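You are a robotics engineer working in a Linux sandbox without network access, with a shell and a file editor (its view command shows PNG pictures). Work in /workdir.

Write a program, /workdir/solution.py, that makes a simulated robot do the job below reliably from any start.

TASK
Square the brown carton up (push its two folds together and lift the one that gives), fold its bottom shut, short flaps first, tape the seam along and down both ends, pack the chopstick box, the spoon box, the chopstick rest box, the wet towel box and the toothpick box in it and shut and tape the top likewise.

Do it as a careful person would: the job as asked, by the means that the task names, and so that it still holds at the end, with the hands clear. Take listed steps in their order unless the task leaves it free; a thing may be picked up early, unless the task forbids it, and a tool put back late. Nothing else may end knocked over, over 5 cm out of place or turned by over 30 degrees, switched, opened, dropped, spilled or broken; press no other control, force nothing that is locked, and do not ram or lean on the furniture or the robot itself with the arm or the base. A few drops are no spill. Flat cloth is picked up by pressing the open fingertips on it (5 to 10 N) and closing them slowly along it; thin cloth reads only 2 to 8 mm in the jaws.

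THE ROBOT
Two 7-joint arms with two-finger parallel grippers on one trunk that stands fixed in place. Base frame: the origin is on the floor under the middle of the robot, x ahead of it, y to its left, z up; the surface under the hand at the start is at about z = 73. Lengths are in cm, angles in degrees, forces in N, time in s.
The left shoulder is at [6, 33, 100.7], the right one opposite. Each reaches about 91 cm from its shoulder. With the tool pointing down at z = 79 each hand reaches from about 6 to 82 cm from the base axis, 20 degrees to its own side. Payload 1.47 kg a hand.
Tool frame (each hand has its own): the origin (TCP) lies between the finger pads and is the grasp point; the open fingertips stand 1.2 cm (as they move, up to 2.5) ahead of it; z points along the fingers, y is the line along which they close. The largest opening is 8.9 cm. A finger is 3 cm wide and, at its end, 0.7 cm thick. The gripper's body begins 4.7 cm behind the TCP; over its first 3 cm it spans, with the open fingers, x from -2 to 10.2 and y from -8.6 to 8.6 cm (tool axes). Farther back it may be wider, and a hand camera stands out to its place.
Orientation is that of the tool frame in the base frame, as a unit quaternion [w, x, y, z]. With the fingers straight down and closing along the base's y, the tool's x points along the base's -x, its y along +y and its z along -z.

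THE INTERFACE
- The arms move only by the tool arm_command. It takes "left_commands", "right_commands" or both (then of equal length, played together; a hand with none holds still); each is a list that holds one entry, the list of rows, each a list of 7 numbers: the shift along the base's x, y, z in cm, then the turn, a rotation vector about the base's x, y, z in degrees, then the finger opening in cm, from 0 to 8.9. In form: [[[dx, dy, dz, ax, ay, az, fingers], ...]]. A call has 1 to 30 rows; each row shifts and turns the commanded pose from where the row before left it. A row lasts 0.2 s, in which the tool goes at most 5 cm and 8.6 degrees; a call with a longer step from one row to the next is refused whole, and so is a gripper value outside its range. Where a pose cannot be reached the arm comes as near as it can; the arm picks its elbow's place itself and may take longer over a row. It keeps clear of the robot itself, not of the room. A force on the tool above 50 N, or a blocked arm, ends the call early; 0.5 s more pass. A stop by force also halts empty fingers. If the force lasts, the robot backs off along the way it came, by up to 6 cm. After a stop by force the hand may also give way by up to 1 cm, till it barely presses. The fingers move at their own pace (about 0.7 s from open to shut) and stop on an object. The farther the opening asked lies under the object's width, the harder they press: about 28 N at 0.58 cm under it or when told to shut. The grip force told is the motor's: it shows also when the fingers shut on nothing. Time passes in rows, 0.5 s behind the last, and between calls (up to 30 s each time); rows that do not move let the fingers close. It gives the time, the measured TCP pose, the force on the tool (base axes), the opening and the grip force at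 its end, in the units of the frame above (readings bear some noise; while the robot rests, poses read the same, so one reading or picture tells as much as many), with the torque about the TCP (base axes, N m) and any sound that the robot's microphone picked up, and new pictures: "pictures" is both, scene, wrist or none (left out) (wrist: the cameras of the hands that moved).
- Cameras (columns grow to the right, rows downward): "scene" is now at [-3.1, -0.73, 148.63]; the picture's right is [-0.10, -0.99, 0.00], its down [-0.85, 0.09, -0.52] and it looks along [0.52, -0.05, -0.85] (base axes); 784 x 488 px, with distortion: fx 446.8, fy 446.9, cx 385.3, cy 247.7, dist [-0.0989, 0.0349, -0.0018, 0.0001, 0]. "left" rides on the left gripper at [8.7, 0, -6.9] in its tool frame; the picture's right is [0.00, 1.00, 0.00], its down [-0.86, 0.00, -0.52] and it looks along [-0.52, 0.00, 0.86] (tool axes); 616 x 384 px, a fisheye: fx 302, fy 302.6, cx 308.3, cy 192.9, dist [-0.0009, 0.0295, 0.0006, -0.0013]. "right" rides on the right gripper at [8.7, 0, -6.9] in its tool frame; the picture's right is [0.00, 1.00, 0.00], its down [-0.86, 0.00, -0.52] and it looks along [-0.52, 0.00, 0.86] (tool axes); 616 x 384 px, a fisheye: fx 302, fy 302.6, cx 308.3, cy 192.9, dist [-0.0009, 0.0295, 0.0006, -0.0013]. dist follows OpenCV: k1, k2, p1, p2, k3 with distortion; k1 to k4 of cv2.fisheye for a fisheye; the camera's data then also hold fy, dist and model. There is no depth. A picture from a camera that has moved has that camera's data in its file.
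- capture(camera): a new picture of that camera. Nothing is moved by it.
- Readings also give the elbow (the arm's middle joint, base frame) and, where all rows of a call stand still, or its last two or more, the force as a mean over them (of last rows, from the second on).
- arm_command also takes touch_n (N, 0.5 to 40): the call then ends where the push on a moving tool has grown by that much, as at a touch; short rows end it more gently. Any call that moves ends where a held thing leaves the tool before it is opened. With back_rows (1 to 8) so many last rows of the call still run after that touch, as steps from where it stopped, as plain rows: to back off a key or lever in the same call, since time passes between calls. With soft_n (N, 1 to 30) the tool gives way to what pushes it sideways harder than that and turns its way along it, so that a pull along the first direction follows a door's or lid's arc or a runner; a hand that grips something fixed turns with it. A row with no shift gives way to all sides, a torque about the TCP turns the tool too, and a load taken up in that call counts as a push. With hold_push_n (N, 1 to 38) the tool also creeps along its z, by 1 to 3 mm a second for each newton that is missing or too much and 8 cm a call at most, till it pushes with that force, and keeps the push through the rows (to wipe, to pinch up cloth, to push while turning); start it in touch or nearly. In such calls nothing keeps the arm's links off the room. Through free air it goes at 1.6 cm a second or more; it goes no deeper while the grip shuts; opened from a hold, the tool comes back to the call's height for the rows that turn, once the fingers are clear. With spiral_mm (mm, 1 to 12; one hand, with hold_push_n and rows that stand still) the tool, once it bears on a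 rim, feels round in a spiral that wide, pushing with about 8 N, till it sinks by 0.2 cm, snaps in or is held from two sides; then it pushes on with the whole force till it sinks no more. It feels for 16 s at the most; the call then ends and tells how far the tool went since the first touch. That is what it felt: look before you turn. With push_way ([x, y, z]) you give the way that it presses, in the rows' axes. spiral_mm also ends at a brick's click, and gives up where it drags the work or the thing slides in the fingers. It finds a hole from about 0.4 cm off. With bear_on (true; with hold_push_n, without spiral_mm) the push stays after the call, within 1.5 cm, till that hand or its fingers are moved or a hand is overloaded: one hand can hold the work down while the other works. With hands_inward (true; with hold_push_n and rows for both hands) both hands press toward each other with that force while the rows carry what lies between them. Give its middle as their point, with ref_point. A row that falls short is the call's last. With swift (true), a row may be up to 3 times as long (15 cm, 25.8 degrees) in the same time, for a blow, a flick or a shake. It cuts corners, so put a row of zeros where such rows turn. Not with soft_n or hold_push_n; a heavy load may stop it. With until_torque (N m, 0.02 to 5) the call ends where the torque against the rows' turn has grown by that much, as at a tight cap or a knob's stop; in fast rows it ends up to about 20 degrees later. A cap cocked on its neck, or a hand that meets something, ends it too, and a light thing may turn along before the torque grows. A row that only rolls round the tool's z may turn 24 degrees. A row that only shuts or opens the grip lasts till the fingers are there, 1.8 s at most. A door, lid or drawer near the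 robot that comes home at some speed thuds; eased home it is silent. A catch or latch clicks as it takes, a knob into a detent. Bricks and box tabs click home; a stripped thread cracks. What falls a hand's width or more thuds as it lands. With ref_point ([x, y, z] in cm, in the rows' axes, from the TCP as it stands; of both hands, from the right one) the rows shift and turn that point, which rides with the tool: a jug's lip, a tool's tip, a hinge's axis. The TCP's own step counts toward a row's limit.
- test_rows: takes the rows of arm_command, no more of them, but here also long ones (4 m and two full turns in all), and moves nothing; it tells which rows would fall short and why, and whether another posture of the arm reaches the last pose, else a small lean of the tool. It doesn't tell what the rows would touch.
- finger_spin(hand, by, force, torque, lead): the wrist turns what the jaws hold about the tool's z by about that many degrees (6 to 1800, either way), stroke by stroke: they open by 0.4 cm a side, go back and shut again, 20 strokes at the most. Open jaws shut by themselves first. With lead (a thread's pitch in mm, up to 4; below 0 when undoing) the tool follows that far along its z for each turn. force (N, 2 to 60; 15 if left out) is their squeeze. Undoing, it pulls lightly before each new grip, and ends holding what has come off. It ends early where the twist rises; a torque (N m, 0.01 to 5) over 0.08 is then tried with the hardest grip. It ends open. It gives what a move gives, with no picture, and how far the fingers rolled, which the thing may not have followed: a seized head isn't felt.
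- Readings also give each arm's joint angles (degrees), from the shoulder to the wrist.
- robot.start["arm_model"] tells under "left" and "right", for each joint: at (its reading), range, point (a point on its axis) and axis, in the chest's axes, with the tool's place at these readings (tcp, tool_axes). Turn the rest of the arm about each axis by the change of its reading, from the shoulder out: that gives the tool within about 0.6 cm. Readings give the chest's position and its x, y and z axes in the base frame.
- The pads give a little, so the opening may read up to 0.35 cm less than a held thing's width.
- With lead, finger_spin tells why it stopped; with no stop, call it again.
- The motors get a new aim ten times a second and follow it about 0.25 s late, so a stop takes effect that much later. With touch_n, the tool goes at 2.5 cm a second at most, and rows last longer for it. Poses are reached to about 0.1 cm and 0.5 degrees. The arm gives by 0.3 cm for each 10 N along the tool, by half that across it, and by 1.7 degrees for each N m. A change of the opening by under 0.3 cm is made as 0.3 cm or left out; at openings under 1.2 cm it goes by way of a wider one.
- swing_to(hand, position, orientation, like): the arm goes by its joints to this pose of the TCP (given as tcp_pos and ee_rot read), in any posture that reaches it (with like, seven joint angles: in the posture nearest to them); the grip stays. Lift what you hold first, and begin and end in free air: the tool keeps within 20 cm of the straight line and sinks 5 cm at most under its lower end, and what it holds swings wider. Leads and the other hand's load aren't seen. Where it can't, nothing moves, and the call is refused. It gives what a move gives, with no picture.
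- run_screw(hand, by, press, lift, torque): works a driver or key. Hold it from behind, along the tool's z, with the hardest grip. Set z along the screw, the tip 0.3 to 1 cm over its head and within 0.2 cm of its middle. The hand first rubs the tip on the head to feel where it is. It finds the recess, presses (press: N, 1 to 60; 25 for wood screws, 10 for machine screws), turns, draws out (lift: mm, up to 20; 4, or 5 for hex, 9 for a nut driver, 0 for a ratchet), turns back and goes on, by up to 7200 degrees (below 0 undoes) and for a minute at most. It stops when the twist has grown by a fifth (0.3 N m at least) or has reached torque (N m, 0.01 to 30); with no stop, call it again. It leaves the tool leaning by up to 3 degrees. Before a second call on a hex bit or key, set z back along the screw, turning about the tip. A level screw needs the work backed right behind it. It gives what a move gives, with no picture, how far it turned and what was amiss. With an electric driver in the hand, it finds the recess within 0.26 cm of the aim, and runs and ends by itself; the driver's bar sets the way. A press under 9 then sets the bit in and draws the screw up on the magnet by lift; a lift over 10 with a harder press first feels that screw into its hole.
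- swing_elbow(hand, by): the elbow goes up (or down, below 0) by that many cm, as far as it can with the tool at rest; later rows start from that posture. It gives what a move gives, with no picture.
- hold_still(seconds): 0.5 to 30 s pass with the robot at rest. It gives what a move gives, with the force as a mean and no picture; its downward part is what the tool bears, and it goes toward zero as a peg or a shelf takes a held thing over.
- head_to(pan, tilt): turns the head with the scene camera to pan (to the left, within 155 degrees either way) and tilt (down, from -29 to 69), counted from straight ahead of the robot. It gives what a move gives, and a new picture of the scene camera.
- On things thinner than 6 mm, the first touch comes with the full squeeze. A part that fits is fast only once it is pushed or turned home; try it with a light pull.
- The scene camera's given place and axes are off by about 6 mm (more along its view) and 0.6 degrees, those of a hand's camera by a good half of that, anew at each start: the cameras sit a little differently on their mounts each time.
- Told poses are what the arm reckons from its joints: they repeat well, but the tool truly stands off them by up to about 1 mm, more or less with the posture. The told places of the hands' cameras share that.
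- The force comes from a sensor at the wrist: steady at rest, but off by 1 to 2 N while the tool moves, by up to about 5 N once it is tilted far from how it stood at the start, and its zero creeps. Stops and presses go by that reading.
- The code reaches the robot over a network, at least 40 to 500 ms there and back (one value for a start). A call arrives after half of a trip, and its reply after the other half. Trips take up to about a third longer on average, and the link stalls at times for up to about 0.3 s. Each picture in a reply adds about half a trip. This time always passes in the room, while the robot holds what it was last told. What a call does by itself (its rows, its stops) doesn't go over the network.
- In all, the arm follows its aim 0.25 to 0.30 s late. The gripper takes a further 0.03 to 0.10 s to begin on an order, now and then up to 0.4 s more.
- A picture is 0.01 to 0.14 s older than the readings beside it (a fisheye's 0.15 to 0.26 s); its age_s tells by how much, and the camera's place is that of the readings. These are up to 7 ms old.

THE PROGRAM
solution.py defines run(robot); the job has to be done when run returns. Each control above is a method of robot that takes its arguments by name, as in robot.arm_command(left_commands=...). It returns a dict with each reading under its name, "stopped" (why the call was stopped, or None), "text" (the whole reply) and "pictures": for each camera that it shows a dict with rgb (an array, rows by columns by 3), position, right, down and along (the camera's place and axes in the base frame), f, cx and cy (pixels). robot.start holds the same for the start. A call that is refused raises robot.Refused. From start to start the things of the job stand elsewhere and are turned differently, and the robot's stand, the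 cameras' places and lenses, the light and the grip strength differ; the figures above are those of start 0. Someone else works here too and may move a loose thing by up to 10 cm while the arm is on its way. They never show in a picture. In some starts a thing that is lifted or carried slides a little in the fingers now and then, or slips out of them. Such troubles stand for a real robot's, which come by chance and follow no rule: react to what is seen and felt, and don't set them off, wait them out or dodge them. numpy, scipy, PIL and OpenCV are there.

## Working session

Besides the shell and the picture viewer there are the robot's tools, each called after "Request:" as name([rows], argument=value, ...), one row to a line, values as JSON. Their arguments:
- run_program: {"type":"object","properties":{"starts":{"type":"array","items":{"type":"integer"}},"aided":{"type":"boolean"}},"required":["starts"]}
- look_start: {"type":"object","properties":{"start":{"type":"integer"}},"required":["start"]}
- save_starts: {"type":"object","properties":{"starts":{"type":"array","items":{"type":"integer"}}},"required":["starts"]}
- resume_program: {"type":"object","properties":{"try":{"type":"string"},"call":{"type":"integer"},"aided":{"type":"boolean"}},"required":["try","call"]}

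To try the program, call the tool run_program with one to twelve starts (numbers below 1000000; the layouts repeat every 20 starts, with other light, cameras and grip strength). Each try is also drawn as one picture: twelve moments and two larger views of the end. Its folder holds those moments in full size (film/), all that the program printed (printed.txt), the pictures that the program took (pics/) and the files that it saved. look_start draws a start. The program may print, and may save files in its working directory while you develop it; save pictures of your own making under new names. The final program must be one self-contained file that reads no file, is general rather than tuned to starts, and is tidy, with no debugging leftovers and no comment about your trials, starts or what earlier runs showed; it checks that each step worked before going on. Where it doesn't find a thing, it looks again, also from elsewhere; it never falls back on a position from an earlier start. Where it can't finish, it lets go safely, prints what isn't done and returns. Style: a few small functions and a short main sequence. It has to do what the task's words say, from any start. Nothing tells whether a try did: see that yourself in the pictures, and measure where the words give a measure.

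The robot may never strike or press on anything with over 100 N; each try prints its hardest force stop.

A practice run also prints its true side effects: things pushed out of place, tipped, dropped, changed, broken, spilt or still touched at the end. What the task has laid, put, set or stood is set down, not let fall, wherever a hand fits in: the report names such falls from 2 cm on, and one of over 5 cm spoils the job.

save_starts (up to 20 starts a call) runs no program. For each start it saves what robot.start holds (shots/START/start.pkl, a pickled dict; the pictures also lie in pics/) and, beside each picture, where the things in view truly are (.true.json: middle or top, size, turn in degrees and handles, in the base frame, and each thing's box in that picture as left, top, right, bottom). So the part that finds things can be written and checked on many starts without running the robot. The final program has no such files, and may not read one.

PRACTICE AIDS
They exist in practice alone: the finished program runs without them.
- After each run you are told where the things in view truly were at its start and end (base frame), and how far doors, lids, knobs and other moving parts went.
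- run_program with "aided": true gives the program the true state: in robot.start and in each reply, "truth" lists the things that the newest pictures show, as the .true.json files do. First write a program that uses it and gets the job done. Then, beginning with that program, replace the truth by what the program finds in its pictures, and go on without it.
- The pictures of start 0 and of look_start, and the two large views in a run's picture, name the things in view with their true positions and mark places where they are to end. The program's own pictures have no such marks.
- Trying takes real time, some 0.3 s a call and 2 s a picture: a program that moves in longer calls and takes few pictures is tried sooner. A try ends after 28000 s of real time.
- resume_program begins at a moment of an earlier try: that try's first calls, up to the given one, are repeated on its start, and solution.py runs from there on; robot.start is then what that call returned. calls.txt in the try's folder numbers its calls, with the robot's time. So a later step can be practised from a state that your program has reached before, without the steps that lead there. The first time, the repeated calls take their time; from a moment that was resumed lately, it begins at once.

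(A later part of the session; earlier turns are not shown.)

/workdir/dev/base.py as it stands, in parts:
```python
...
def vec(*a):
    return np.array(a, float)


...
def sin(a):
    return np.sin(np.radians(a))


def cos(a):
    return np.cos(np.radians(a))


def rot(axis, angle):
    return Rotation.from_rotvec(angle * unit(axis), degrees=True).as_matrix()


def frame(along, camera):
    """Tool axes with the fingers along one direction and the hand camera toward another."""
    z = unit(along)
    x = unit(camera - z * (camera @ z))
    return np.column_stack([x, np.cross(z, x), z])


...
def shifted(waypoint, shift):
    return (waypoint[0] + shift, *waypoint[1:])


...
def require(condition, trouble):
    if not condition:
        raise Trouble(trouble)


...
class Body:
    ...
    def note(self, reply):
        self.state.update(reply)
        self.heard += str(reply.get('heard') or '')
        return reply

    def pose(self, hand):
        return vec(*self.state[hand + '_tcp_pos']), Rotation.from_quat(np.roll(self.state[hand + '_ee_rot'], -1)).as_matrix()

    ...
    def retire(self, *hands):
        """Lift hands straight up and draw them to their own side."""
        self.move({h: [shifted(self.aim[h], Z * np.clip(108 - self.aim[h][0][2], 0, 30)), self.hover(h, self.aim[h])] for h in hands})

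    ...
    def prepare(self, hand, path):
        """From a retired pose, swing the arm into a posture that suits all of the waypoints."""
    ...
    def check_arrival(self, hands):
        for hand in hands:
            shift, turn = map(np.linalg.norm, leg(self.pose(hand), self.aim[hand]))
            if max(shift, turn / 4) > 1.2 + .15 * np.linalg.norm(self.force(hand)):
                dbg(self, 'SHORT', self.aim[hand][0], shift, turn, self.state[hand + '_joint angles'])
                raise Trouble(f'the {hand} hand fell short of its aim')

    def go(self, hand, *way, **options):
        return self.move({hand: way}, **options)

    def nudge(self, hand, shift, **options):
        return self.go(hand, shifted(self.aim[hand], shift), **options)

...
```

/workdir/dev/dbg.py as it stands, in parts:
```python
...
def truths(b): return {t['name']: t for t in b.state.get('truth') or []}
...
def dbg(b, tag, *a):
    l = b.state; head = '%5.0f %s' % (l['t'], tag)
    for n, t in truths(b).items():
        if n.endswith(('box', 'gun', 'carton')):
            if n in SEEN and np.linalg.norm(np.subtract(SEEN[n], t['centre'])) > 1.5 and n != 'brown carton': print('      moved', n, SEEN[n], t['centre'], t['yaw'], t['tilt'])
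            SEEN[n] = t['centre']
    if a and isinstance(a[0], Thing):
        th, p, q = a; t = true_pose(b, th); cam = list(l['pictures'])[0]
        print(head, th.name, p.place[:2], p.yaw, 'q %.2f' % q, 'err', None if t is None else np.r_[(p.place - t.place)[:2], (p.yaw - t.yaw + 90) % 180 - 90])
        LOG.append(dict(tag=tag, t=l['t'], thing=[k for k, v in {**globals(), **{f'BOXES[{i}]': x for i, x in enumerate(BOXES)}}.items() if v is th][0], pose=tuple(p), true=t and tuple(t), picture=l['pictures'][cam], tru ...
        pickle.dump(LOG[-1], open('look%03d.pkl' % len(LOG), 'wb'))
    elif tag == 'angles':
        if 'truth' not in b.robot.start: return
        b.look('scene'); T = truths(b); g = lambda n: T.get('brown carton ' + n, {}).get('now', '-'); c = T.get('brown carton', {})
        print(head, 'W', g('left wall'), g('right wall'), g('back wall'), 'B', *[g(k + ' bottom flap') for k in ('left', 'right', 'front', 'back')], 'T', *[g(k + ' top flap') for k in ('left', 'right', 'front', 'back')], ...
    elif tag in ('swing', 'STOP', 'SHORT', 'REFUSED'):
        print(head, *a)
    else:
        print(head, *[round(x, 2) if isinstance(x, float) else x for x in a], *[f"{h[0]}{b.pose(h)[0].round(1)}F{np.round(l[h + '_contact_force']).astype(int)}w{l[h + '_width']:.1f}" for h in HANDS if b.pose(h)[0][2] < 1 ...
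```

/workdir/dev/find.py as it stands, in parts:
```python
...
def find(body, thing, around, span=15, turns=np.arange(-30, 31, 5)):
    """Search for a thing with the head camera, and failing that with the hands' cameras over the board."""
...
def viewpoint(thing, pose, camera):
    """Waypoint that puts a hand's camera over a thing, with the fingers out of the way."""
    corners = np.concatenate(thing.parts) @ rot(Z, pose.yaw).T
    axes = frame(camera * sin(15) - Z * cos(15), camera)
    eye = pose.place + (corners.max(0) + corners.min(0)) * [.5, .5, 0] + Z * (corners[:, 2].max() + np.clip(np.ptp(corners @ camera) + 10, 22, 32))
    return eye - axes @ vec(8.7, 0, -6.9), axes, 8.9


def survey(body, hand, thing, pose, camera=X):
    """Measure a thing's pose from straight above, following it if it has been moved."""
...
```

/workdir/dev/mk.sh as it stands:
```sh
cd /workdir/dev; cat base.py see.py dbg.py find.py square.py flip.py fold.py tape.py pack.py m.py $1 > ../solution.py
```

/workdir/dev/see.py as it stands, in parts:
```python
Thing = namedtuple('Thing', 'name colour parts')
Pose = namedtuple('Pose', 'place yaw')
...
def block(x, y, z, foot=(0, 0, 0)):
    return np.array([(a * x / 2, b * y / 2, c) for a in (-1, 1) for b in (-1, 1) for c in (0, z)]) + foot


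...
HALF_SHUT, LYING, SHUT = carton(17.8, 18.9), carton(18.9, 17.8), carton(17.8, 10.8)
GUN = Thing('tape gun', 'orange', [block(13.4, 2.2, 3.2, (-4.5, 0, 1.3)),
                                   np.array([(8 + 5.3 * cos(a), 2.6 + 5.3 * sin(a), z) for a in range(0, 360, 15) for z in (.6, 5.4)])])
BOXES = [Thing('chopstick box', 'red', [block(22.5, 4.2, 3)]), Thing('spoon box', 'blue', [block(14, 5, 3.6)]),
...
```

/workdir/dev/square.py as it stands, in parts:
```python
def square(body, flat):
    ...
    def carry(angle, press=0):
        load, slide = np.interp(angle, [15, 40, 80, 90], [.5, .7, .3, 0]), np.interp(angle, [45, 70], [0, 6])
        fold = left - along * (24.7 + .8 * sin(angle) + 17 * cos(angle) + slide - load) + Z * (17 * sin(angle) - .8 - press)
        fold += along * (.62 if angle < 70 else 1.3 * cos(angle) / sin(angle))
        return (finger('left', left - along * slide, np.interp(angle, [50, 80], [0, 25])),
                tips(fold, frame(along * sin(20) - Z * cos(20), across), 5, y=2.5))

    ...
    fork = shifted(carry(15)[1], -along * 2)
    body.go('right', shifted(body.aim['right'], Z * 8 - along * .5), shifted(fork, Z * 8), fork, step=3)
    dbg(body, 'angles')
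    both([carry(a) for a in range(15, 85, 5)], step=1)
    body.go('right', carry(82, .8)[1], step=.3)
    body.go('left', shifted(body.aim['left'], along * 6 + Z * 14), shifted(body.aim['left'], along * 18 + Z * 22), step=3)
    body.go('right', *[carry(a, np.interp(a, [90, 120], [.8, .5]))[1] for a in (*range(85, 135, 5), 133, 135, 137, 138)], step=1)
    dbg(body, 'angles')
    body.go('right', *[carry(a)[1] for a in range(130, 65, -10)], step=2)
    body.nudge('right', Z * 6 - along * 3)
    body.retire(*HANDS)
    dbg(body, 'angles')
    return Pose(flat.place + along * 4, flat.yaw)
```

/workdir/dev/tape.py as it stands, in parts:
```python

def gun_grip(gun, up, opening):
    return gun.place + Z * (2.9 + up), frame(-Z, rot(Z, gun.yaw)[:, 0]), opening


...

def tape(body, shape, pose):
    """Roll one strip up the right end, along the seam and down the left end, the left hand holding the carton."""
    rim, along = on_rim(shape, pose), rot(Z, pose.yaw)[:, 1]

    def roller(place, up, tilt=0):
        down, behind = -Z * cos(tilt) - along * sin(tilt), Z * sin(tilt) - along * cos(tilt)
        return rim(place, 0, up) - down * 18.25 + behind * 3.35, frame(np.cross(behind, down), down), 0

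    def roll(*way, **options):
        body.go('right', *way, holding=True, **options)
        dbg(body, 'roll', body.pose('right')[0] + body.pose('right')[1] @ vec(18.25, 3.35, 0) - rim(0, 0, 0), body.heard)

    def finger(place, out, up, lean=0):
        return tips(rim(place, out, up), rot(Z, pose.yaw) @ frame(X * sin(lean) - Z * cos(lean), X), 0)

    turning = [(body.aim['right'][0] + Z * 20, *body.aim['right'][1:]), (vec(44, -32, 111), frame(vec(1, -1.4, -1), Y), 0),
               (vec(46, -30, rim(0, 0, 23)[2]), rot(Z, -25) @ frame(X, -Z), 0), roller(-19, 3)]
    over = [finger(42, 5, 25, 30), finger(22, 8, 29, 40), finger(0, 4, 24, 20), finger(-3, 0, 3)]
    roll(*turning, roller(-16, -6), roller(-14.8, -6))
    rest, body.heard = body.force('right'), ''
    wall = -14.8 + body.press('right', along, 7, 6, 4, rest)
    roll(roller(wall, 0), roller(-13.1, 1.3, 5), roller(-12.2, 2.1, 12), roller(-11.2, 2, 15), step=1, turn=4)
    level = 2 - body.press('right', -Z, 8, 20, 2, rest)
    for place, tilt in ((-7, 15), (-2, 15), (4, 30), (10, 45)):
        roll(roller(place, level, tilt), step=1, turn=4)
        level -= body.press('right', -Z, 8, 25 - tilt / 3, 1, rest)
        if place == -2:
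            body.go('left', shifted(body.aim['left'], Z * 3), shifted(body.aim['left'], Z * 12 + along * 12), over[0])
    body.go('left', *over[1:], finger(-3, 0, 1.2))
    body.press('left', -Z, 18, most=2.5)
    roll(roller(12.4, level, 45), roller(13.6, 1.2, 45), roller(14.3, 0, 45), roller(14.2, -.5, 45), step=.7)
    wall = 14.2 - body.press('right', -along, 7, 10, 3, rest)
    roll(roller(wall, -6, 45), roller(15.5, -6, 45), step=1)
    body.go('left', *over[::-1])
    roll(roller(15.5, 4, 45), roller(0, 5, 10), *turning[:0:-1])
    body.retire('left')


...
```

View /workdir/v/a.png

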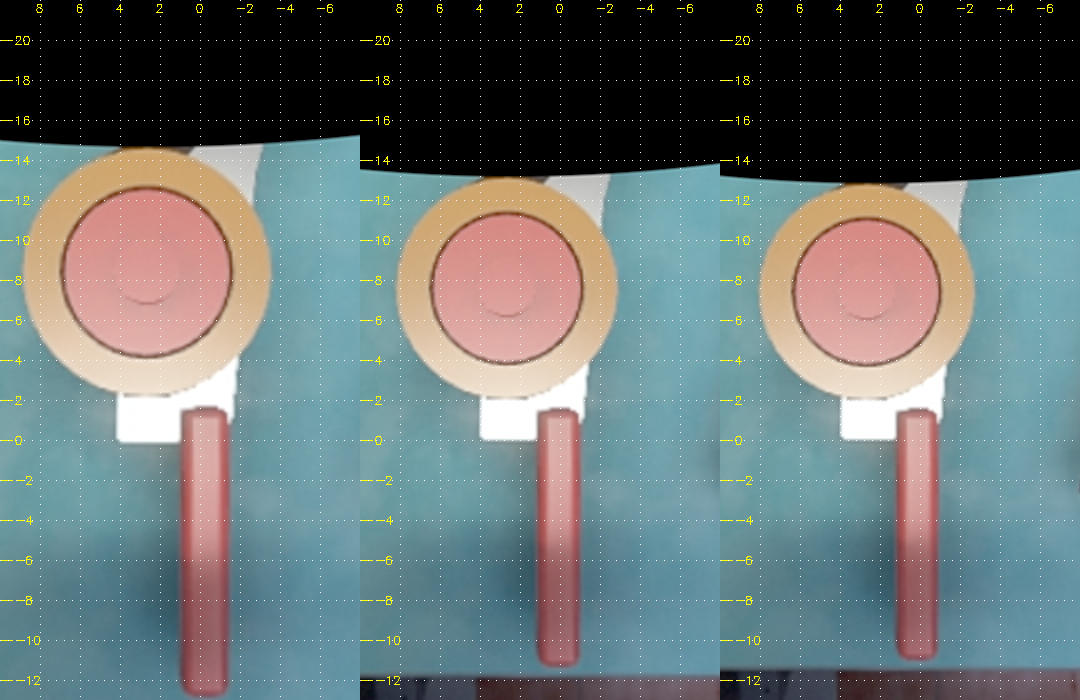

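```bash
cd /workdir; python3 - <<'E'
import re
def sub(f,a,b):
    s=open('dev/'+f).read(); assert a in s,(f,a); open('dev/'+f,'w').write(s.replace(a,b))
sub('base.py',"> 1.2 + .15 *","> 2.2 + .15 *")
sub('see.py',"GUN = Thing('tape gun', 'orange', [block(13.4, 2.2, 3.2, (-4.5, 0, 1.3)),","GUN = Thing('tape gun', 'orange', [block(12.8, 2.2, 3.2, (-4.8, 0, 1.3)),")
sub('see.py',"(8 + 5.3 * cos(a)","(7.6 + 5.3 * cos(a)")
sub('square.py',"""    body.go('right', *[carry(a)[1] for a in range(130, 65, -10)], step=2)
    body.nudge('right', Z * 6 - along * 3)
""","""    body.go('right', *[carry(a)[1] for a in (130, 120, 110, 100, 94, 89)], step=1.5)
    dbg(body, 'angles')
    body.go('right', shifted(body.aim['right'], Z * 1.5 - along), shifted(body.aim['right'], Z * 6 - along * 3), step=1.5)
""")
s=open('dev/tape.py').read()
a=s.index('def gun_grip'); b=s.index('def tape(')
s=s[:a]+'''def gun_grip(gun, opening, up=0, ahead=0):
    heading = rot(Z, gun.yaw)[:, 0]
    return gun.place + heading * ahead + Z * (3 + up), frame(-Z, heading), opening


def tipped(gun, angle):
    """Grip on the gun as it is tipped up on its nose: held level, its weight would turn it in the jaws."""
    place, axes, _ = gun_grip(gun, 0, 19.5 * sin(angle) + 3 * (cos(angle) - 1), min(0, 48 - gun.place[0]) * angle / 60)
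    return place, axes @ rot(Y, -angle), 0


def take_gun(body, board):
    """Pick the gun up by its handle; return where it lay."""
    gun = find(body, GUN, Pose(board.place - Y * 30, 0), 25)
    body.prepare('right', [viewpoint(GUN, gun, rot(Z, gun.yaw)[:, 0]), gun_grip(gun, 6), tipped(gun, 60)])
    gun = survey(body, 'right', GUN, gun, rot(Z, gun.yaw)[:, 0])
    body.go('right', gun_grip(gun, 6, 10, -1.5), gun_grip(gun, 6, 6, -1.5))
    require(not body.go('right', gun_grip(gun, 6, .6, -1.5), step=.6, touch_n=5), 'something is in the way of the handle')
    body.go('right', *[gun_grip(gun, 2.8, .6, -1.5)] * 3, *[gun_grip(gun, 2.8, .6, a) for a in (1.6, 1.6, .8)], gun_grip(gun, 2.8, 0, .8), step=.6)
    body.go('right', *[gun_grip(gun, 0, 0, .8)] * 3)
    dbg(body, 'grip', body.state['right_finger_force'])
    dbg(body, 'gun')
    require(1.7 < body.state['right_width'] < 2.7, 'the handle is not in the jaws')
    body.go('right', *[tipped(gun, a) for a in range(5, 61, 5)], step=1.5, holding=True)
    dbg(body, 'gun')
    return gun


def put_gun(body, gun):
    body.go('right', gun_grip(gun, 0, 22), gun_grip(gun, 0, 14), holding=True)
    dbg(body, 'gun')
    body.go('right', gun_grip(gun, 0, 2), step=1.5)
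    body.go('right', gun_grip(gun, 0, -1), step=.3, touch_n=6)
    dbg(body, 'gun down', body.aim['right'][0][2] - gun_grip(gun, 0)[0][2])
    body.go('right', *[(*body.aim['right'][:2], 6)] * 3)
    dbg(body, 'gun')
    body.retire('right')


'''+s[b:]
s=s.replace("""    turning = [(body.aim['right'][0] + Z * 20, *body.aim['right'][1:]), (vec(44, -32, 111), frame(vec(1, -1.4, -1), Y), 0),
               (vec(46, -30, rim(0, 0, 23)[2]), rot(Z, -25) @ frame(X, -Z), 0), roller(-19, 3)]
""","""    aside = vec(45, pose.place[1] - 32, 110)
    turning = [(aside, rot(Z, 90) @ rot(Y, 65) @ frame(-Z, X), 0), (aside, rot(Z, -25) @ frame(X, -Z), 0), roller(-19, 3)]
""").replace("""    roll(*turning, roller(-16, -6), roller(-14.8, -6))
""","""    roll(shifted(body.aim['right'], Z * 15), *turning, roller(-16, -6), roller(-14.8, -6))
    dbg(body, 'gun')
""").replace("*turning[:0:-1])","*turning[::-1])")
open('dev/tape.py','w').write(s)
sub('dbg.py',"    elif tag in ('swing'","""    elif tag == 'gun':
        if 'truth' not in b.robot.start: return
        b.note(b.robot.capture(camera='right')); t = truths(b).get('red tape gun'); p, R = b.pose('right')
        print(head, t and (vec(*t['centre']) - p) @ R, t and t['tilt'], 'T', l['right_torque'], 'F', l['right_contact_force'])
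    elif tag in ('swing'""")
E
python3 -c "
exec(open('/workdir/dev/base.py').read())
print((frame(-Z,X)@rot(Y,-60)).round(2)); print((rot(Y,60)@frame(-Z,X)).round(2))"; sh dev/mk.sh
```

```text
[[ 0.5   0.   -0.87]
 [ 0.   -1.    0.  ]
 [-0.87  0.   -0.5 ]]
[[ 0.5   0.   -0.87]
 [ 0.   -1.    0.  ]
 [-0.87  0.   -0.5 ]]
```

Request:
run_program(starts=[0,1,6,13], aided=true)

```text
start 0: the program crashed; ended at 438 s after 217 calls; force stops 0; side effects: none; picture: runs/028_start0/film.png
truly, at the start (base frame, cm): brown carton middle [43.6, 10.6, 74.0], turned -90.0 degrees; chopstick box middle [47.3, -44.5, 75.3], turned 166.0 degrees; brown carton inside top [39.1, 10.6, 82.6], turned -90.0 degrees; spoon box middle [32.3, 33.6, 75.6], turned -88.0 degrees; chopstick rest box middle [40.3, 33.1, 75.3], turned -93.0 degrees; wet towel box middle [48.4, 36.8, 75.6], turned 74.0 degrees; toothpick box middle [59.9, 30.8, 75.4], turned -14.0 degrees; brown carton back bottom flap middle [34.2, -6.4, 75.0], turned to 0.0 degrees (shut 90.0, open 0.0); brown carton back wall middle [43.5, -6.4, 75.0], turned to 178.0 degrees (shut 90.0, open 0.0); teal prep board middle [44.1, 1.1, 73.4], turned -90.0 degrees; brown carton back top flap middle [52.9, -6.4, 75.0], turned to 0.0 degrees (shut 90.0, open 0.0); brown carton left wall middle [43.6, 14.1, 74.7], turned to 2.0 degrees (shut 90.0, open 0.0); brown carton left bottom flap middle [34.6, 14.1, 74.7], turned to 0.0 degrees (shut 90.0, open 0.0); brown carton front bottom flap middle [34.2, 10.6, 74.0], turned to 0.0 degrees (shut 90.0, open 0.0); brown carton left top flap middle [52.6, 14.1, 74.7], turned to 0.0 degrees (shut 90.0, open 0.0); red tape gun middle [43.9, -28.4, 76.7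], turned 0.0 degrees
truly, at the end (base frame, cm): brown carton middle [57.2, 0.0, 79.0], turned -91.0 degrees; chopstick box middle [47.3, -44.4, 75.3], turned 165.0 degrees; brown carton inside top [48.6, 0.1, 74.6], turned -91.0 degrees; spoon box middle [32.3, 33.6, 75.6], turned -88.0 degrees; chopstick rest box middle [40.3, 33.1, 75.3], turned -93.0 degrees; wet towel box middle [48.4, 36.8, 75.6], turned 74.0 degrees; toothpick box middle [59.9, 30.8, 75.4], turned -14.0 degrees; red tape gun middle [43.6, -28.3, 76.7], turned 1.0 degrees; brown carton right top flap middle [48.4, -12.0, 88.0], turned to 1.5 degrees (shut 90.0, open 0.0); brown carton right wall middle [48.4, -12.1, 79.0], turned to 89.8 degrees (shut 90.0, open 0.0); brown carton back top flap middle [40.0, 0.2, 88.4], turned to 1.2 degrees (shut 90.0, open 0.0); brown carton right bottom flap middle [48.5, -7.8, 74.4], turned to 89.9 degrees (shut 90.0, open 0.0); brown carton left top flap middle [48.7, 12.1, 88.0], turned to 1.5 degrees (shut 90.0, open 0.0)
truly, parts that move: brown carton back bottom flap turns from 90 (shut) to 0 (open) degrees: 0 at the start, -1.5 to 90.3 on the way, 90.1 at the end; brown carton back wall turns from 90 (shut) to 0 (open) degrees: 178 at the start, 45 to 178 on the way, 90.2 at the end; brown carton back top flap turns from 90 (shut) to 0 (open) degrees: 0 at the start, -0.3 to 6.6 on the way, 1.2 at the end; brown carton left wall turns from 90 (shut) to 0 (open) degrees: 2 at the start, 2 to 135 on the way, 89.8 at the end; brown carton left bottom flap turns from 90 (shut) to 0 (open) degrees: 0 at the start, 0 to 98.2 on the way, 89.9 at the end; brown carton front bottom flap turns from 90 (shut) to 0 (open) degrees: 0 at the start, -2 to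 90.3 on the way, 90.1 at the end; brown carton left top flap turns from 90 (shut) to 0 (open) degrees: 0 at the start, 0 to 3 on the way, 1.5 at the end; brown carton front top flap turns from 90 (shut) to 0 (open) degrees: 0 at the start, -0.9 to 3.5 on the way, -0.9 at the end
7.9 -15.5  83.3]F[ 1 -8  2]w3.0
  361 squeeze -0.78 10.8 l[48.3 15.  83.2]F[-1  9  1]w3.0 r[ 48.  -15.5  83.3]F[  1 -11   2]w3.0
  362 squeeze -0.87 12.5 l[48.3 14.9 83.2]F[-1 11  2]w3.0 r[ 48.  -15.5  83.3]F[  1 -13   2]w3.0
  369 down -0.09 l[48.7 15.2 83.8]F[0 0 0]w3.0 r[ 48.6 -15.3  83.8]F[1 0 0]w3.0
  375 find carton [49.  -0.6] 0 q 0.44 err [ 0.4 -0.5  0. ]
  375 swing right 6.1 [ 10. -44.   3. 120.  -1.  89.  12.]
  381 survey carton [48.4  0.5] -1.0 q 0.40 err [-0.3  0.6 -1. ]
  384 swing left 16.3 [ 58. -77. -34. 150.   6.  42. -91.]
  387 swing right 16.9 [ 58. -77. -34. 150.   4.  41. -89.]
  396 squeeze 0 0.15 l[47.5 15.8 82.6]F[ 0 -2 -1]w3.0 r[ 47.  -14.8  82.7]F[ 1 -1  1]w3.0
  397 squeeze -0.4 5.75 l[47.6 15.8 82.6]F[-1  4  0]w3.0 r[ 47.  -14.7  82.7]F[ 1 -6  1]w3.0
  398 squeeze -0.63 9.41 l[47.8 15.8 82.6]F[0 8 2]w3.0 r[ 47.1 -14.6  82.7]F[  0 -10   2]w3.0
  399 squeeze -0.76 11.17 l[47.8 15.8 82.6]F[0 9 2]w3.0 r[ 47.1 -14.6  82.7]F[  0 -12   2]w3.0
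  406 down 0.24 l[48.6 15.3 84.6]F[0 1 0]w3.0 r[ 48.4 -15.2  84.7]F[ 1 -1  2]w3.0
  412 find carton [49.6 -0.6] -10 q 0.41 err [ 1.1 -0.8 -9. ]
  412 swing right 6.4 [  6. -45.   5. 120.   1.  89.  10.]
  419 survey carton [48.7  0.8] -0.5 q 0.27 err [0.2 0.6 0.5]
  423 find chopstick box [ 47.6 -43.8] -12 q 0.67 err [0.3 0.7 2. ]
  423 swing right 6.6 [ -3. -45.  10. 120.   3.  90.  18.]
  428 survey chopstick box [ 47.1 -44.4] -13.5 q 0.55 err [-0.2  0.1  0.5]
  436 grip r[ 47.  -44.4  77.6]F[0 0 0]w4.2
  438 STOP stopped in row 5 (right hand): the held thing left the tool; the commanded pose is now the
Traceback (most recent call last):
  File "solution.py", line 719, in run
    pack(body, box, slot, measure(body, HALF_SHUT, spot), board)
    ~~~~^^^^^^^^^^^^^^^^^^^^^^^^^^^^^^^^^^^^^^^^^^^^^^^^^^^^^^^^
  File "solution.py", line 687, in pack
    body.go(hand, *[(*w[:2], 0) for w in carry], holding=True)
    ~~~~~~~^^^^^^^^^^^^^^^^^^^^^^^^^^^^^^^^^^^^^^^^^^^^^^^^^^^
  File "solution.py", line 202, in go
    return self.move({hand: way}, **options)
           ~~~~~~~~~^^^^^^^^^^^^^^^^^^^^^^^^
  File "solution.py", line 190, in move
    raise Trouble(stopped)
<run_path>.Trouble: stopped in row 5 (right hand): the held thing left the tool; the commanded pose is now the measured one

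start 1: the program crashed; ended at 123 s after 54 calls; force stops 0; side effects: ware carton right is still touched; ware carton left is still touched; ware gun is still touched; picture: runs/028_start1/film.png
truly, at the start (base frame, cm): brown carton middle [65.5, 10.5, 74.0], turned -90.0 degrees; chopstick box middle [70.1, -44.4, 75.3], turned 146.0 degrees; brown carton inside top [61.0, 10.6, 82.6], turned -90.0 degrees; spoon box middle [54.4, 33.6, 75.6], turned -88.0 degrees; chopstick rest box middle [62.4, 33.0, 75.3], turned -93.0 degrees; wet towel box middle [70.4, 33.5, 75.6], turned -89.0 degrees; toothpick box middle [78.6, 37.1, 75.4], turned -168.0 degrees; brown carton back bottom flap middle [56.0, -6.4, 75.0], turned to 0.0 degrees (shut 90.0, open 0.0); brown carton right bottom flap middle [56.3, -9.9, 74.3], turned to -0.0 degrees (shut 90.0, open 0.0); brown carton back wall middle [65.3, -6.5, 75.0], turned to 178.0 degrees (shut 90.0, open 0.0); red tape gun middle [65.5, -28.5, 76.7], turned 0.0 degrees; teal prep board middle [65.9, 1.0, 73.4], turned -90.0 degrees; brown carton front bottom flap middle [56.1, 10.6, 74.0], turned to 0.0 degrees (shut 90.0, open 0.0); brown carton back top flap middle [74.7, -6.6, 75.0], turned to 0.0 degrees (shut 90.0, open 0.0); brown carton left bottom flap middle [56.5, 14.1, 74.7], turned to 0.0 degrees (shut 90.0, open 0.0); brown carton left wall middle [65.5, 14.0, 74.7], turned to 2.0 degrees (shut 90.0, open 0.0)
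truly, at the end (base frame, cm): brown carton middle [66.2, 6.5, 74.0], turned -92.0 degrees; chopstick box middle [70.1, -44.4, 75.3], turned 146.0 degrees; brown carton inside top [61.7, 6.7, 82.6], turned -92.0 degrees; spoon box middle [54.4, 33.6, 75.6], turned -88.0 degrees; chopstick rest box middle [62.4, 33.1, 75.3], turned -93.0 degrees; wet towel box middle [70.4, 33.5, 75.6], turned -89.0 degrees; toothpick box middle [78.6, 37.1, 75.4], turned -168.0 degrees; brown carton right wall middle [65.8, -5.6, 82.7], turned to 90.2 degrees (shut 90.0, open 0.0); brown carton left wall middle [66.6, 18.7, 82.7], turned to 90.2 degrees (shut 90.0, open 0.0); brown carton left bottom flap middle [57.6, 19.0, 82.7], turned to 0.0 degrees (shut 90.0, open 0.0); brown carton right bottom flap middle [56.8, -5.3, 82.7], turned to -0.0 degrees (shut 90.0, open 0.0); brown carton right top flap middle [74.8, -5.9, 82.6], turned to -0.0 degrees (shut 90.0, open 0.0); brown carton left top flap middle [75.6, 18.4, 82.7], turned to 0.0 degrees (shut 90.0, open 0.0); teal prep board middle [65.9, 1.0, 73.4], turned -90.0 degrees; brown carton back wall middle [66.2, 6.6, 91.3], turned to 89.8 degrees (shut 90.0, open 0.0); brown carton back bottom flap middle [56.8, 6.9, 91.3], turned to 0.0 degrees (shut 90.0, open 0.0)
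truly, parts that move: brown carton back bottom flap turns from 90 (shut) to 0 (open) degrees: 0 at the start, 0 to 0 on the way, 0 at the end; brown carton right bottom flap turns from 90 (shut) to 0 (open) degrees: -0 at the start, -0 to -0 on the way, -0 at the end; brown carton back wall turns from 90 (shut) to 0 (open) degrees: 178 at the start, 45 to 178 on the way, 89.8 at the end; brown carton front bottom flap turns from 90 (shut) to 0 (open) degrees: 0 at the start, 0 to 0.2 on the way, 0.2 at the end; brown carton back top flap turns from 90 (shut) to 0 (open) degrees: 0 at the start, 0 to 0 on the way, 0 at the end; brown carton left bottom flap turns from 90 (shut) to 0 (open) degrees: 0 at the start, 0 to 0 on the way, 0 at the end; brown carton left wall turns from 90 (shut) to 0 (open) degrees: 2 at the start, 2 to 135 on the way, 90.2 at the end; brown carton front top flap turns from 90 (shut) to 0 (open) degrees: 0 at the start, 0 to 0 on the way, 0 at the end
5.  76.5]F[-1 26  3]w0.0 r[ 62.5 -17.7  76.4]F[ -4 -28   5]w0.0
   50 both l[63.5 25.1 76.6]F[ 0 18  2]w0.0 r[ 62.7 -16.3  82.8]F[ -1 -17   4]w0.0
   50 angles W 24.9 - 155.2 B 0.0 -0.0 0.1 0.0 T 0.0 - 0.0 - [66.2, 12.6, 74.0] -91.0 0
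   53 both l[63.5 25.4 76.8]F[1 6 4]w0.0 r[ 62.5 -13.4  87. ]F[-1 -6  2]w0.0
   53 angles W 43.8 - 136.2 B 0.0 -0.0 0.1 0.0 T 0.0 - 0.0 0.0 [66.1, 12.5, 74.0] -91.0 0
   57 both l[63.6 26.2 77.1]F[-4 16 10]w0.0 r[62.7 -9.2 90.2]F[ -1 -13   0]w0.0
   57 angles W 61.6 61.6 118.4 B 0.0 -0.0 0.1 0.0 T 0.0 - - 0.0 [66.2, 12.5, 74.0] -91.0 0
   61 both l[63.3 25.2 76.4]F[0 0 0]w0.0 r[ 62.3 -17.2  80.2]F[-1  0 -1]w0.0
   63 angles W 15.3 - 164.7 B 0.0 -0.0 0.1 0.0 T 0.0 - - 0.0 [66.0, 12.5, 74.0] -92.0 0
   70 both l[63.2 20.3 76.5]F[0 2 0]w0.0 r[62.6 -7.3 92.9]F[-1 -2  0]w5.0
   80 angles W - 135.0 45.0 B - -0.0 0.1 0.0 T - -0.0 0.0 0.0 [66.1, 6.6, 74.0] -91.0 0
   84 angles W 86.8 86.8 93.2 B - -0.0 0.2 0.0 T - - 0.0 0.0 [66.0, 6.5, 74.0] -91.0 0
   91 angles W - - - B - - - 0.0 T - - - - [66.0, 6.5, 74.0] -91.0 0
   91 find carton [66.9  3.8] -1.5 q 0.43 err [ 0.9 -2.7 -0.5]
   91 swing right 10.5 [ 23. -44.  -3. 120.  -8.  90.  19.]
   99 survey carton [65.9  1.9] -1.5 q 0.38 err [-0.1 -4.6 -0.5]
   AIDED
  104 swing left 46.8 [  63.  -84.  -39.  158.   -6.   25. -106.]
  109 swing right 45.4 [  62.  -83.  -39.  158.   -7.   23. -104.]
  119 squeeze 0 0.35 l[65.2 21.8 82.7]F[0 2 0]w3.0 r[64.7 -8.8 82.7]F[0 0 0]w3.0
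  120 squeeze -0.39 3.94 l[65.2 21.8 82.7]F[-1  6  0]w3.0 r[64.7 -8.7 82.7]F[-1 -4  1]w3.0
  121 squeeze -0.68 7.11 l[65.3 21.8 82.7]F[1 8 0]w3.0 r[64.7 -8.7 82.7]F[-1 -7  1]w3.0
  122 squeeze -0.87 9.0 l[65.4 21.8 82.8]F[ 0 10  0]w3.0 r[64.7 -8.6 82.7]F[-2 -9  1]w3.0
  123 squeeze -1.02 10.9 l[65.4 21.8 82.7]F[ 0 13  0]w3.0 r[64.8 -8.6 82.7]F[ -2 -11   1]w3.0
Traceback (most recent call last):
  File "solution.py", line 712, in run
    flip(body, TUBE, measure(body, TUBE, pose), spot)
    ~~~~^^^^^^^^^^^^^^^^^^^^^^^^^^^^^^^^^^^^^^^^^^^^^
  File "solution.py", line 490, in flip
    require(squeeze > 11, 'no carton between the hands')
    ~~~~~~~^^^^^^^^^^^^^^^^^^^^^^^^^^^^^^^^^^^^^^^^^^^^^
  File "solution.py", line 66, in require
    raise Trouble(trouble)
<run_path>.Trouble: no carton between the hands

start 6: the program crashed; ended at 313 s after 164 calls; force stops 0; side effects: ware carton back bottom is still touched; ware gun is still touched; picture: runs/028_start6/film.png
truly, at the start (base frame, cm): brown carton middle [49.4, 21.0, 74.0], turned -90.0 degrees; chopstick box middle [58.1, -32.2, 75.3], turned 169.0 degrees; brown carton inside top [44.9, 21.0, 82.6], turned -90.0 degrees; spoon box middle [35.0, 48.2, 75.6], turned 82.0 degrees; chopstick rest box middle [46.6, 51.3, 75.3], turned -176.0 degrees; wet towel box middle [66.4, 50.3, 75.6], turned 169.0 degrees; toothpick box middle [64.2, 39.1, 75.4], turned -149.0 degrees; brown carton back wall middle [49.3, 4.0, 75.0], turned to 178.0 degrees (shut 90.0, open 0.0); brown carton back top flap middle [58.7, 4.0, 75.0], turned to 0.0 degrees (shut 90.0, open 0.0); brown carton back bottom flap middle [39.9, 4.1, 75.0], turned to 0.0 degrees (shut 90.0, open 0.0); teal prep board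 middle [49.8, 11.5, 73.4], turned -90.0 degrees; red tape gun middle [49.5, -18.0, 76.7], turned 0.0 degrees; brown carton front top flap middle [58.8, 20.9, 74.0], turned to 0.0 degrees (shut 90.0, open 0.0); brown carton front bottom flap middle [40.0, 21.1, 74.0], turned to 0.0 degrees (shut 90.0, open 0.0); brown carton left wall middle [49.4, 24.5, 74.7], turned to 2.0 degrees (shut 90.0, open 0.0); brown carton left top flap middle [58.4, 24.5, 74.7], turned to 0.0 degrees (shut 90.0, open 0.0)
truly, at the end (base frame, cm): brown carton middle [44.7, 8.2, 87.4], turned -90.0 degrees; chopstick box middle [58.1, -32.2, 75.3], turned 169.0 degrees; brown carton inside top [53.4, 8.2, 91.9], turned -90.0 degrees; spoon box middle [35.0, 48.2, 75.6], turned 82.0 degrees; chopstick rest box middle [46.6, 51.3, 75.3], turned -176.0 degrees; wet towel box middle [66.4, 50.3, 75.6], turned 169.0 degrees; toothpick box middle [64.2, 39.1, 75.4], turned -149.0 degrees; brown carton back bottom flap middle [57.8, 8.1, 92.5], turned to 90.3 degrees (shut 90.0, open 0.0); brown carton front bottom flap middle [48.2, 8.2, 95.1], turned to 53.4 degrees (shut 90.0, open 0.0); red tape gun middle [54.3, 26.7, 105.4], turned -84.0 degrees; brown carton left bottom flap middle [53.4, 16.0, 92.1], turned to 90.0 degrees (shut 90.0, open 0.0); brown carton back wall middle [62.1, 8.1, 87.4], turned to 90.3 degrees (shut 90.0, open 0.0); brown carton left wall middle [53.4, 20.4, 87.4], turned to 89.7 degrees (shut 90.0, open 0.0); brown carton back top flap middle [62.0, 8.1, 78.1], turned to 1.8 degrees (shut 90.0, open 0.0); brown carton right top flap middle [53.4, -4.0, 78.4], turned to -0.0 degrees (shut 90.0, open 0.0); brown carton front top flap middle [44.7, 8.2, 78.1],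 turned to -0.4 degrees (shut 90.0, open 0.0)
truly, parts that move: brown carton back wall turns from 90 (shut) to 0 (open) degrees: 178 at the start, 45 to 178 on the way, 90.3 at the end; brown carton back top flap turns from 90 (shut) to 0 (open) degrees: 0 at the start, 0 to 5.6 on the way, 1.8 at the end; brown carton back bottom flap turns from 90 (shut) to 0 (open) degrees: 0 at the start, 0 to 90.3 on the way, 90.3 at the end; brown carton front top flap turns from 90 (shut) to 0 (open) degrees: 0 at the start, -0.5 to 2.7 on the way, -0.4 at the end; brown carton front bottom flap turns from 90 (shut) to 0 (open) degrees: 0 at the start, 0 to 90.3 on the way, 53.4 at the end; brown carton left wall turns from 90 (shut) to 0 (open) degrees: 2 at the start, 2 to 135 on the way, 89.7 at the end; brown carton left top flap turns from 90 (shut) to 0 (open) degrees: 0 at the start, 0 to 0 on the way, 0 at the end; brown carton left bottom flap turns from 90 (shut) to 0 (open) degrees: 0 at the start, 0 to 99.2 on the way, 90 at the end
q 0.67 err None
  233 swing right 11.0 [ 10. -44.   3. 121.  -1.  89.  12.]
  239 survey tape gun [ 45.3 -19.6] -0.5 q 0.43 err None
  249 grip 20.2 l[53.8 15.1 94.3]F[-1  0 18]w8.6 r[ 46.1 -19.5  76.8]F[ 0 -2  0]w2.2
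  249 gun [ 3.9 -1.8  0. ] 0 T [-0.13, -0.17, -0.2] F [0.4, -1.5, -0.1]
      moved red tape gun [50.0, -17.8, 76.7] [47.1, -17.8, 88.5] -1.0 64
  253 gun [ 4.2 -1.8  0.4] 64 T [-0.03, 0.13, -0.11] F [-0.2, -1.1, -4.1]
      moved red tape gun [47.1, -17.8, 88.5] [53.9, -11.1, 100.6] -3.0 94
  262 roll [ -0.1 -14.8  -6.1]  l[53.8 15.1 94.3]F[-1  0 18]w8.6 r[ 53.6  -9.3 104.6]F[ 1  1 -6]w2.2
  262 gun [ 4.  -1.7  0.3] 94 T [0.02, -0.33, -0.14] F [1.4, 1.1, -6.2]
      moved red tape gun [53.9, -11.1, 100.6] [54.0, -3.6, 109.2] -74.0 94
  271 roll [ -0.1 -11.1   1.9]  l[53.9 15.2 94.3]F[-1  1 18]w8.6 r[ 53.7  -0.9 112.8]F[ 2  1 -6]w2.2
      moved red tape gun [54.0, -3.6, 109.2] [54.0, 0.4, 108.9] -74.0 94
  275 roll [ 0.1 -7.2  1.5]  l[53.8 15.2 94.3]F[ 0  1 18]w8.6 r[ 53.8   3.2 112.4]F[2 0 2]w2.2
      moved red tape gun [54.0, 0.4, 108.9] [54.1, 5.4, 108.9] -74.0 94
  276 roll [ 0.2 -2.2  1.5]  l[53.8 15.2 94.3]F[-1  1 18]w8.6 r[ 53.8   8.2 112.4]F[1 0 1]w2.2
  278 STOP stopped in row 3 (left hand): the held thing left the tool; the commanded pose is now the 
      moved red tape gun [54.3, 5.4, 108.9] [54.3, 15.4, 108.7] -81.0 94
  285 roll [0.4 3.9 1.5]  r[ 54.   18.9 111.4]F[ 2  0 -3]w2.2
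      moved red tape gun [54.3, 15.4, 108.7] [54.4, 25.1, 107.3] -84.0 93
  289 roll [0.4 9.8 1.4]  r[ 54.1  29.3 109. ]F[2 1 0]w2.2
      moved red tape gun [54.4, 25.1, 107.3] [54.5, 29.3, 105.8] -84.0 93
  303 roll [ 0.5 14.3 -0.2]  l[54.   5.7 95.2]F[-1  2 16]w0.0 r[ 54.2  33.5 107.6]F[ 2  1 -6]w2.2
Traceback (most recent call last):
  File "solution.py", line 715, in run
    pose = seal(body, HALF_SHUT, pose, board)
  File "solution.py", line 652, in seal
    tape(body, shape, pose)
    ~~~~^^^^^^^^^^^^^^^^^^^
  File "solution.py", line 639, in tape
    wall = 14.2 - body.press('right', -along, 7, 10, 3, rest)
                  ~~~~~~~~~~^^^^^^^^^^^^^^^^^^^^^^^^^^^^^^^^^
  File "solution.py", line 217, in press
    raise Trouble(f'the {hand} hand feels nothing to press on')
<run_path>.Trouble: the right hand feels nothing to press on

start 13: the program crashed; ended at 22 s after 13 calls; force stops 0; side effects: none; picture: runs/028_start13/film.png
truly, at the start (base frame, cm): brown carton middle [44.8, -2.4, 74.0], turned -91.0 degrees; chopstick box middle [38.2, -56.0, 75.3], turned -15.0 degrees; brown carton inside top [40.3, -2.3, 82.6], turned -91.0 degrees; spoon box middle [33.7, 20.8, 75.6], turned -89.0 degrees; chopstick rest box middle [42.5, 16.8, 75.3], turned 97.0 degrees; wet towel box middle [49.7, 20.6, 75.6], turned -90.0 degrees; toothpick box middle [58.8, 13.8, 75.4], turned 36.0 degrees; brown carton back wall middle [44.6, -19.3, 75.0], turned to 178.0 degrees (shut 90.0, open 0.0); brown carton back bottom flap middle [35.2, -19.2, 75.0], turned to 0.0 degrees (shut 90.0, open 0.0); brown carton back top flap middle [53.9, -19.5, 75.0], turned to 0.0 degrees (shut 90.0, open 0.0); teal prep board middle [45.2, -11.9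, 73.4], turned -91.0 degrees; brown carton front bottom flap middle [35.4, -2.2, 74.0], turned to 0.0 degrees (shut 90.0, open 0.0); red tape gun middle [44.6, -41.3, 76.7], turned -1.0 degrees; brown carton left wall middle [44.8, 1.2, 74.7], turned to 2.0 degrees (shut 90.0, open 0.0); brown carton left bottom flap middle [35.8, 1.3, 74.7], turned to 0.0 degrees (shut 90.0, open 0.0); brown carton front top flap middle [54.1, -2.5, 74.0], turned to 0.0 degrees (shut 90.0, open 0.0)
truly, at the end (base frame, cm): brown carton middle [44.8, -2.4, 74.0], turned -91.0 degrees; chopstick box middle [38.2, -56.0, 75.3], turned -15.0 degrees; brown carton inside top [40.3, -2.3, 82.6], turned -91.0 degrees; spoon box middle [33.7, 20.8, 75.6], turned -89.0 degrees; chopstick rest box middle [42.7, 18.1, 75.3], turned 95.0 degrees; wet towel box middle [49.7, 20.6, 75.6], turned -90.0 degrees; toothpick box middle [58.8, 13.8, 75.4], turned 36.0 degrees; red tape gun middle [44.6, -41.3, 76.7], turned -1.0 degrees; brown carton left wall middle [44.8, 1.2, 74.7], turned to 2.0 degrees (shut 90.0, open 0.0); brown carton right wall middle [44.5, -22.9, 74.3], turned to 2.0 degrees (shut 90.0, open 0.0); brown carton left bottom flap middle [35.8, 1.3, 74.7], turned to 0.0 degrees (shut 90.0, open 0.0); brown carton right bottom flap middle [35.5, -22.8, 74.3], turned to -0.0 degrees (shut 90.0, open 0.0); brown carton back wall middle [44.6, -19.3, 75.0], turned to 178.0 degrees (shut 90.0, open 0.0); brown carton left top flap middle [53.8, 1.0, 74.7], turned to 0.0 degrees (shut 90.0, open 0.0); brown carton front bottom flap middle [35.4, -2.2, 74.0], turned to 0.0 degrees (shut 90.0, open 0.0); brown carton back bottom flap middle [35.2, -19.2, 75.0], turned to 0.0 degrees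 (shut 90.0, open 0.0)
truly, parts that move: brown carton back wall turns from 90 (shut) to 0 (open) degrees: 178 at the start, 178 to 178 on the way, 178 at the end; brown carton back bottom flap turns from 90 (shut) to 0 (open) degrees: 0 at the start, 0 to 0 on the way, 0 at the end; brown carton back top flap turns from 90 (shut) to 0 (open) degrees: 0 at the start, 0 to 0 on the way, 0 at the end; brown carton front bottom flap turns from 90 (shut) to 0 (open) degrees: 0 at the start, 0 to 0 on the way, 0 at the end; brown carton left wall turns from 90 (shut) to 0 (open) degrees: 2 at the start, 2 to 2 on the way, 2 at the end; brown carton left bottom flap turns from 90 (shut) to 0 (open) degrees: 0 at the start, 0 to 0 on the way, 0 at the end; brown carton front top flap turns from 90 (shut) to 0 (open) degrees: 0 at the start, 0 to 0 on the way, 0 at the end; brown carton left top flap turns from 90 (shut) to 0 (open) degrees: 0 at the start, 0 to 0 on the way, 0 at the end
    0 init l[ 48.2  25.5 101.1]F[0 0 0]w8.9 r[ 42.  -19.5 102.9]F[0 0 0]w8.9
    2 find board [ 45.8 -11.4] 0 q 0.72 err None
    2 find carton [ 45.2 -10.8] 0 q 0.71 err [0.6 0.4 1. ]
    2 swing right 6.6 [ 14. -44.   1. 120.  -3.  89.  14.]
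    9 survey carton [ 45.1 -12.4] -1.5 q 0.47 err [ 0.4 -1.2 -0.5]
   AIDED
   12 swing left 9.5 [  6. -38.   4. 112.   3. 106.   9.]
   15 swing right 7.9 [  7. -38.   4. 112.   2. 106.  11.]
Traceback (most recent call last):
  File "solution.py", line 711, in run
    pose = square(body, measure(body, FLAT, board))
  File "solution.py", line 429, in square
    require(body.nudge(h, -Z * 2.6, step=.3, touch_n=3) and body.aim[h][0][2] - reach(0) < BOARD + .5, 'no room beside the fold')
    ~~~~~~~^^^^^^^^^^^^^^^^^^^^^^^^^^^^^^^^^^^^^^^^^^^^^^^^^^^^^^^^^^^^^^^^^^^^^^^^^^^^^^^^^^^^^^^^^^^^^^^^^^^^^^^^^^^^^^^^^^^^^^
  File "solution.py", line 66, in require
    raise Trouble(trouble)
<run_path>.Trouble: no room beside the fold
```

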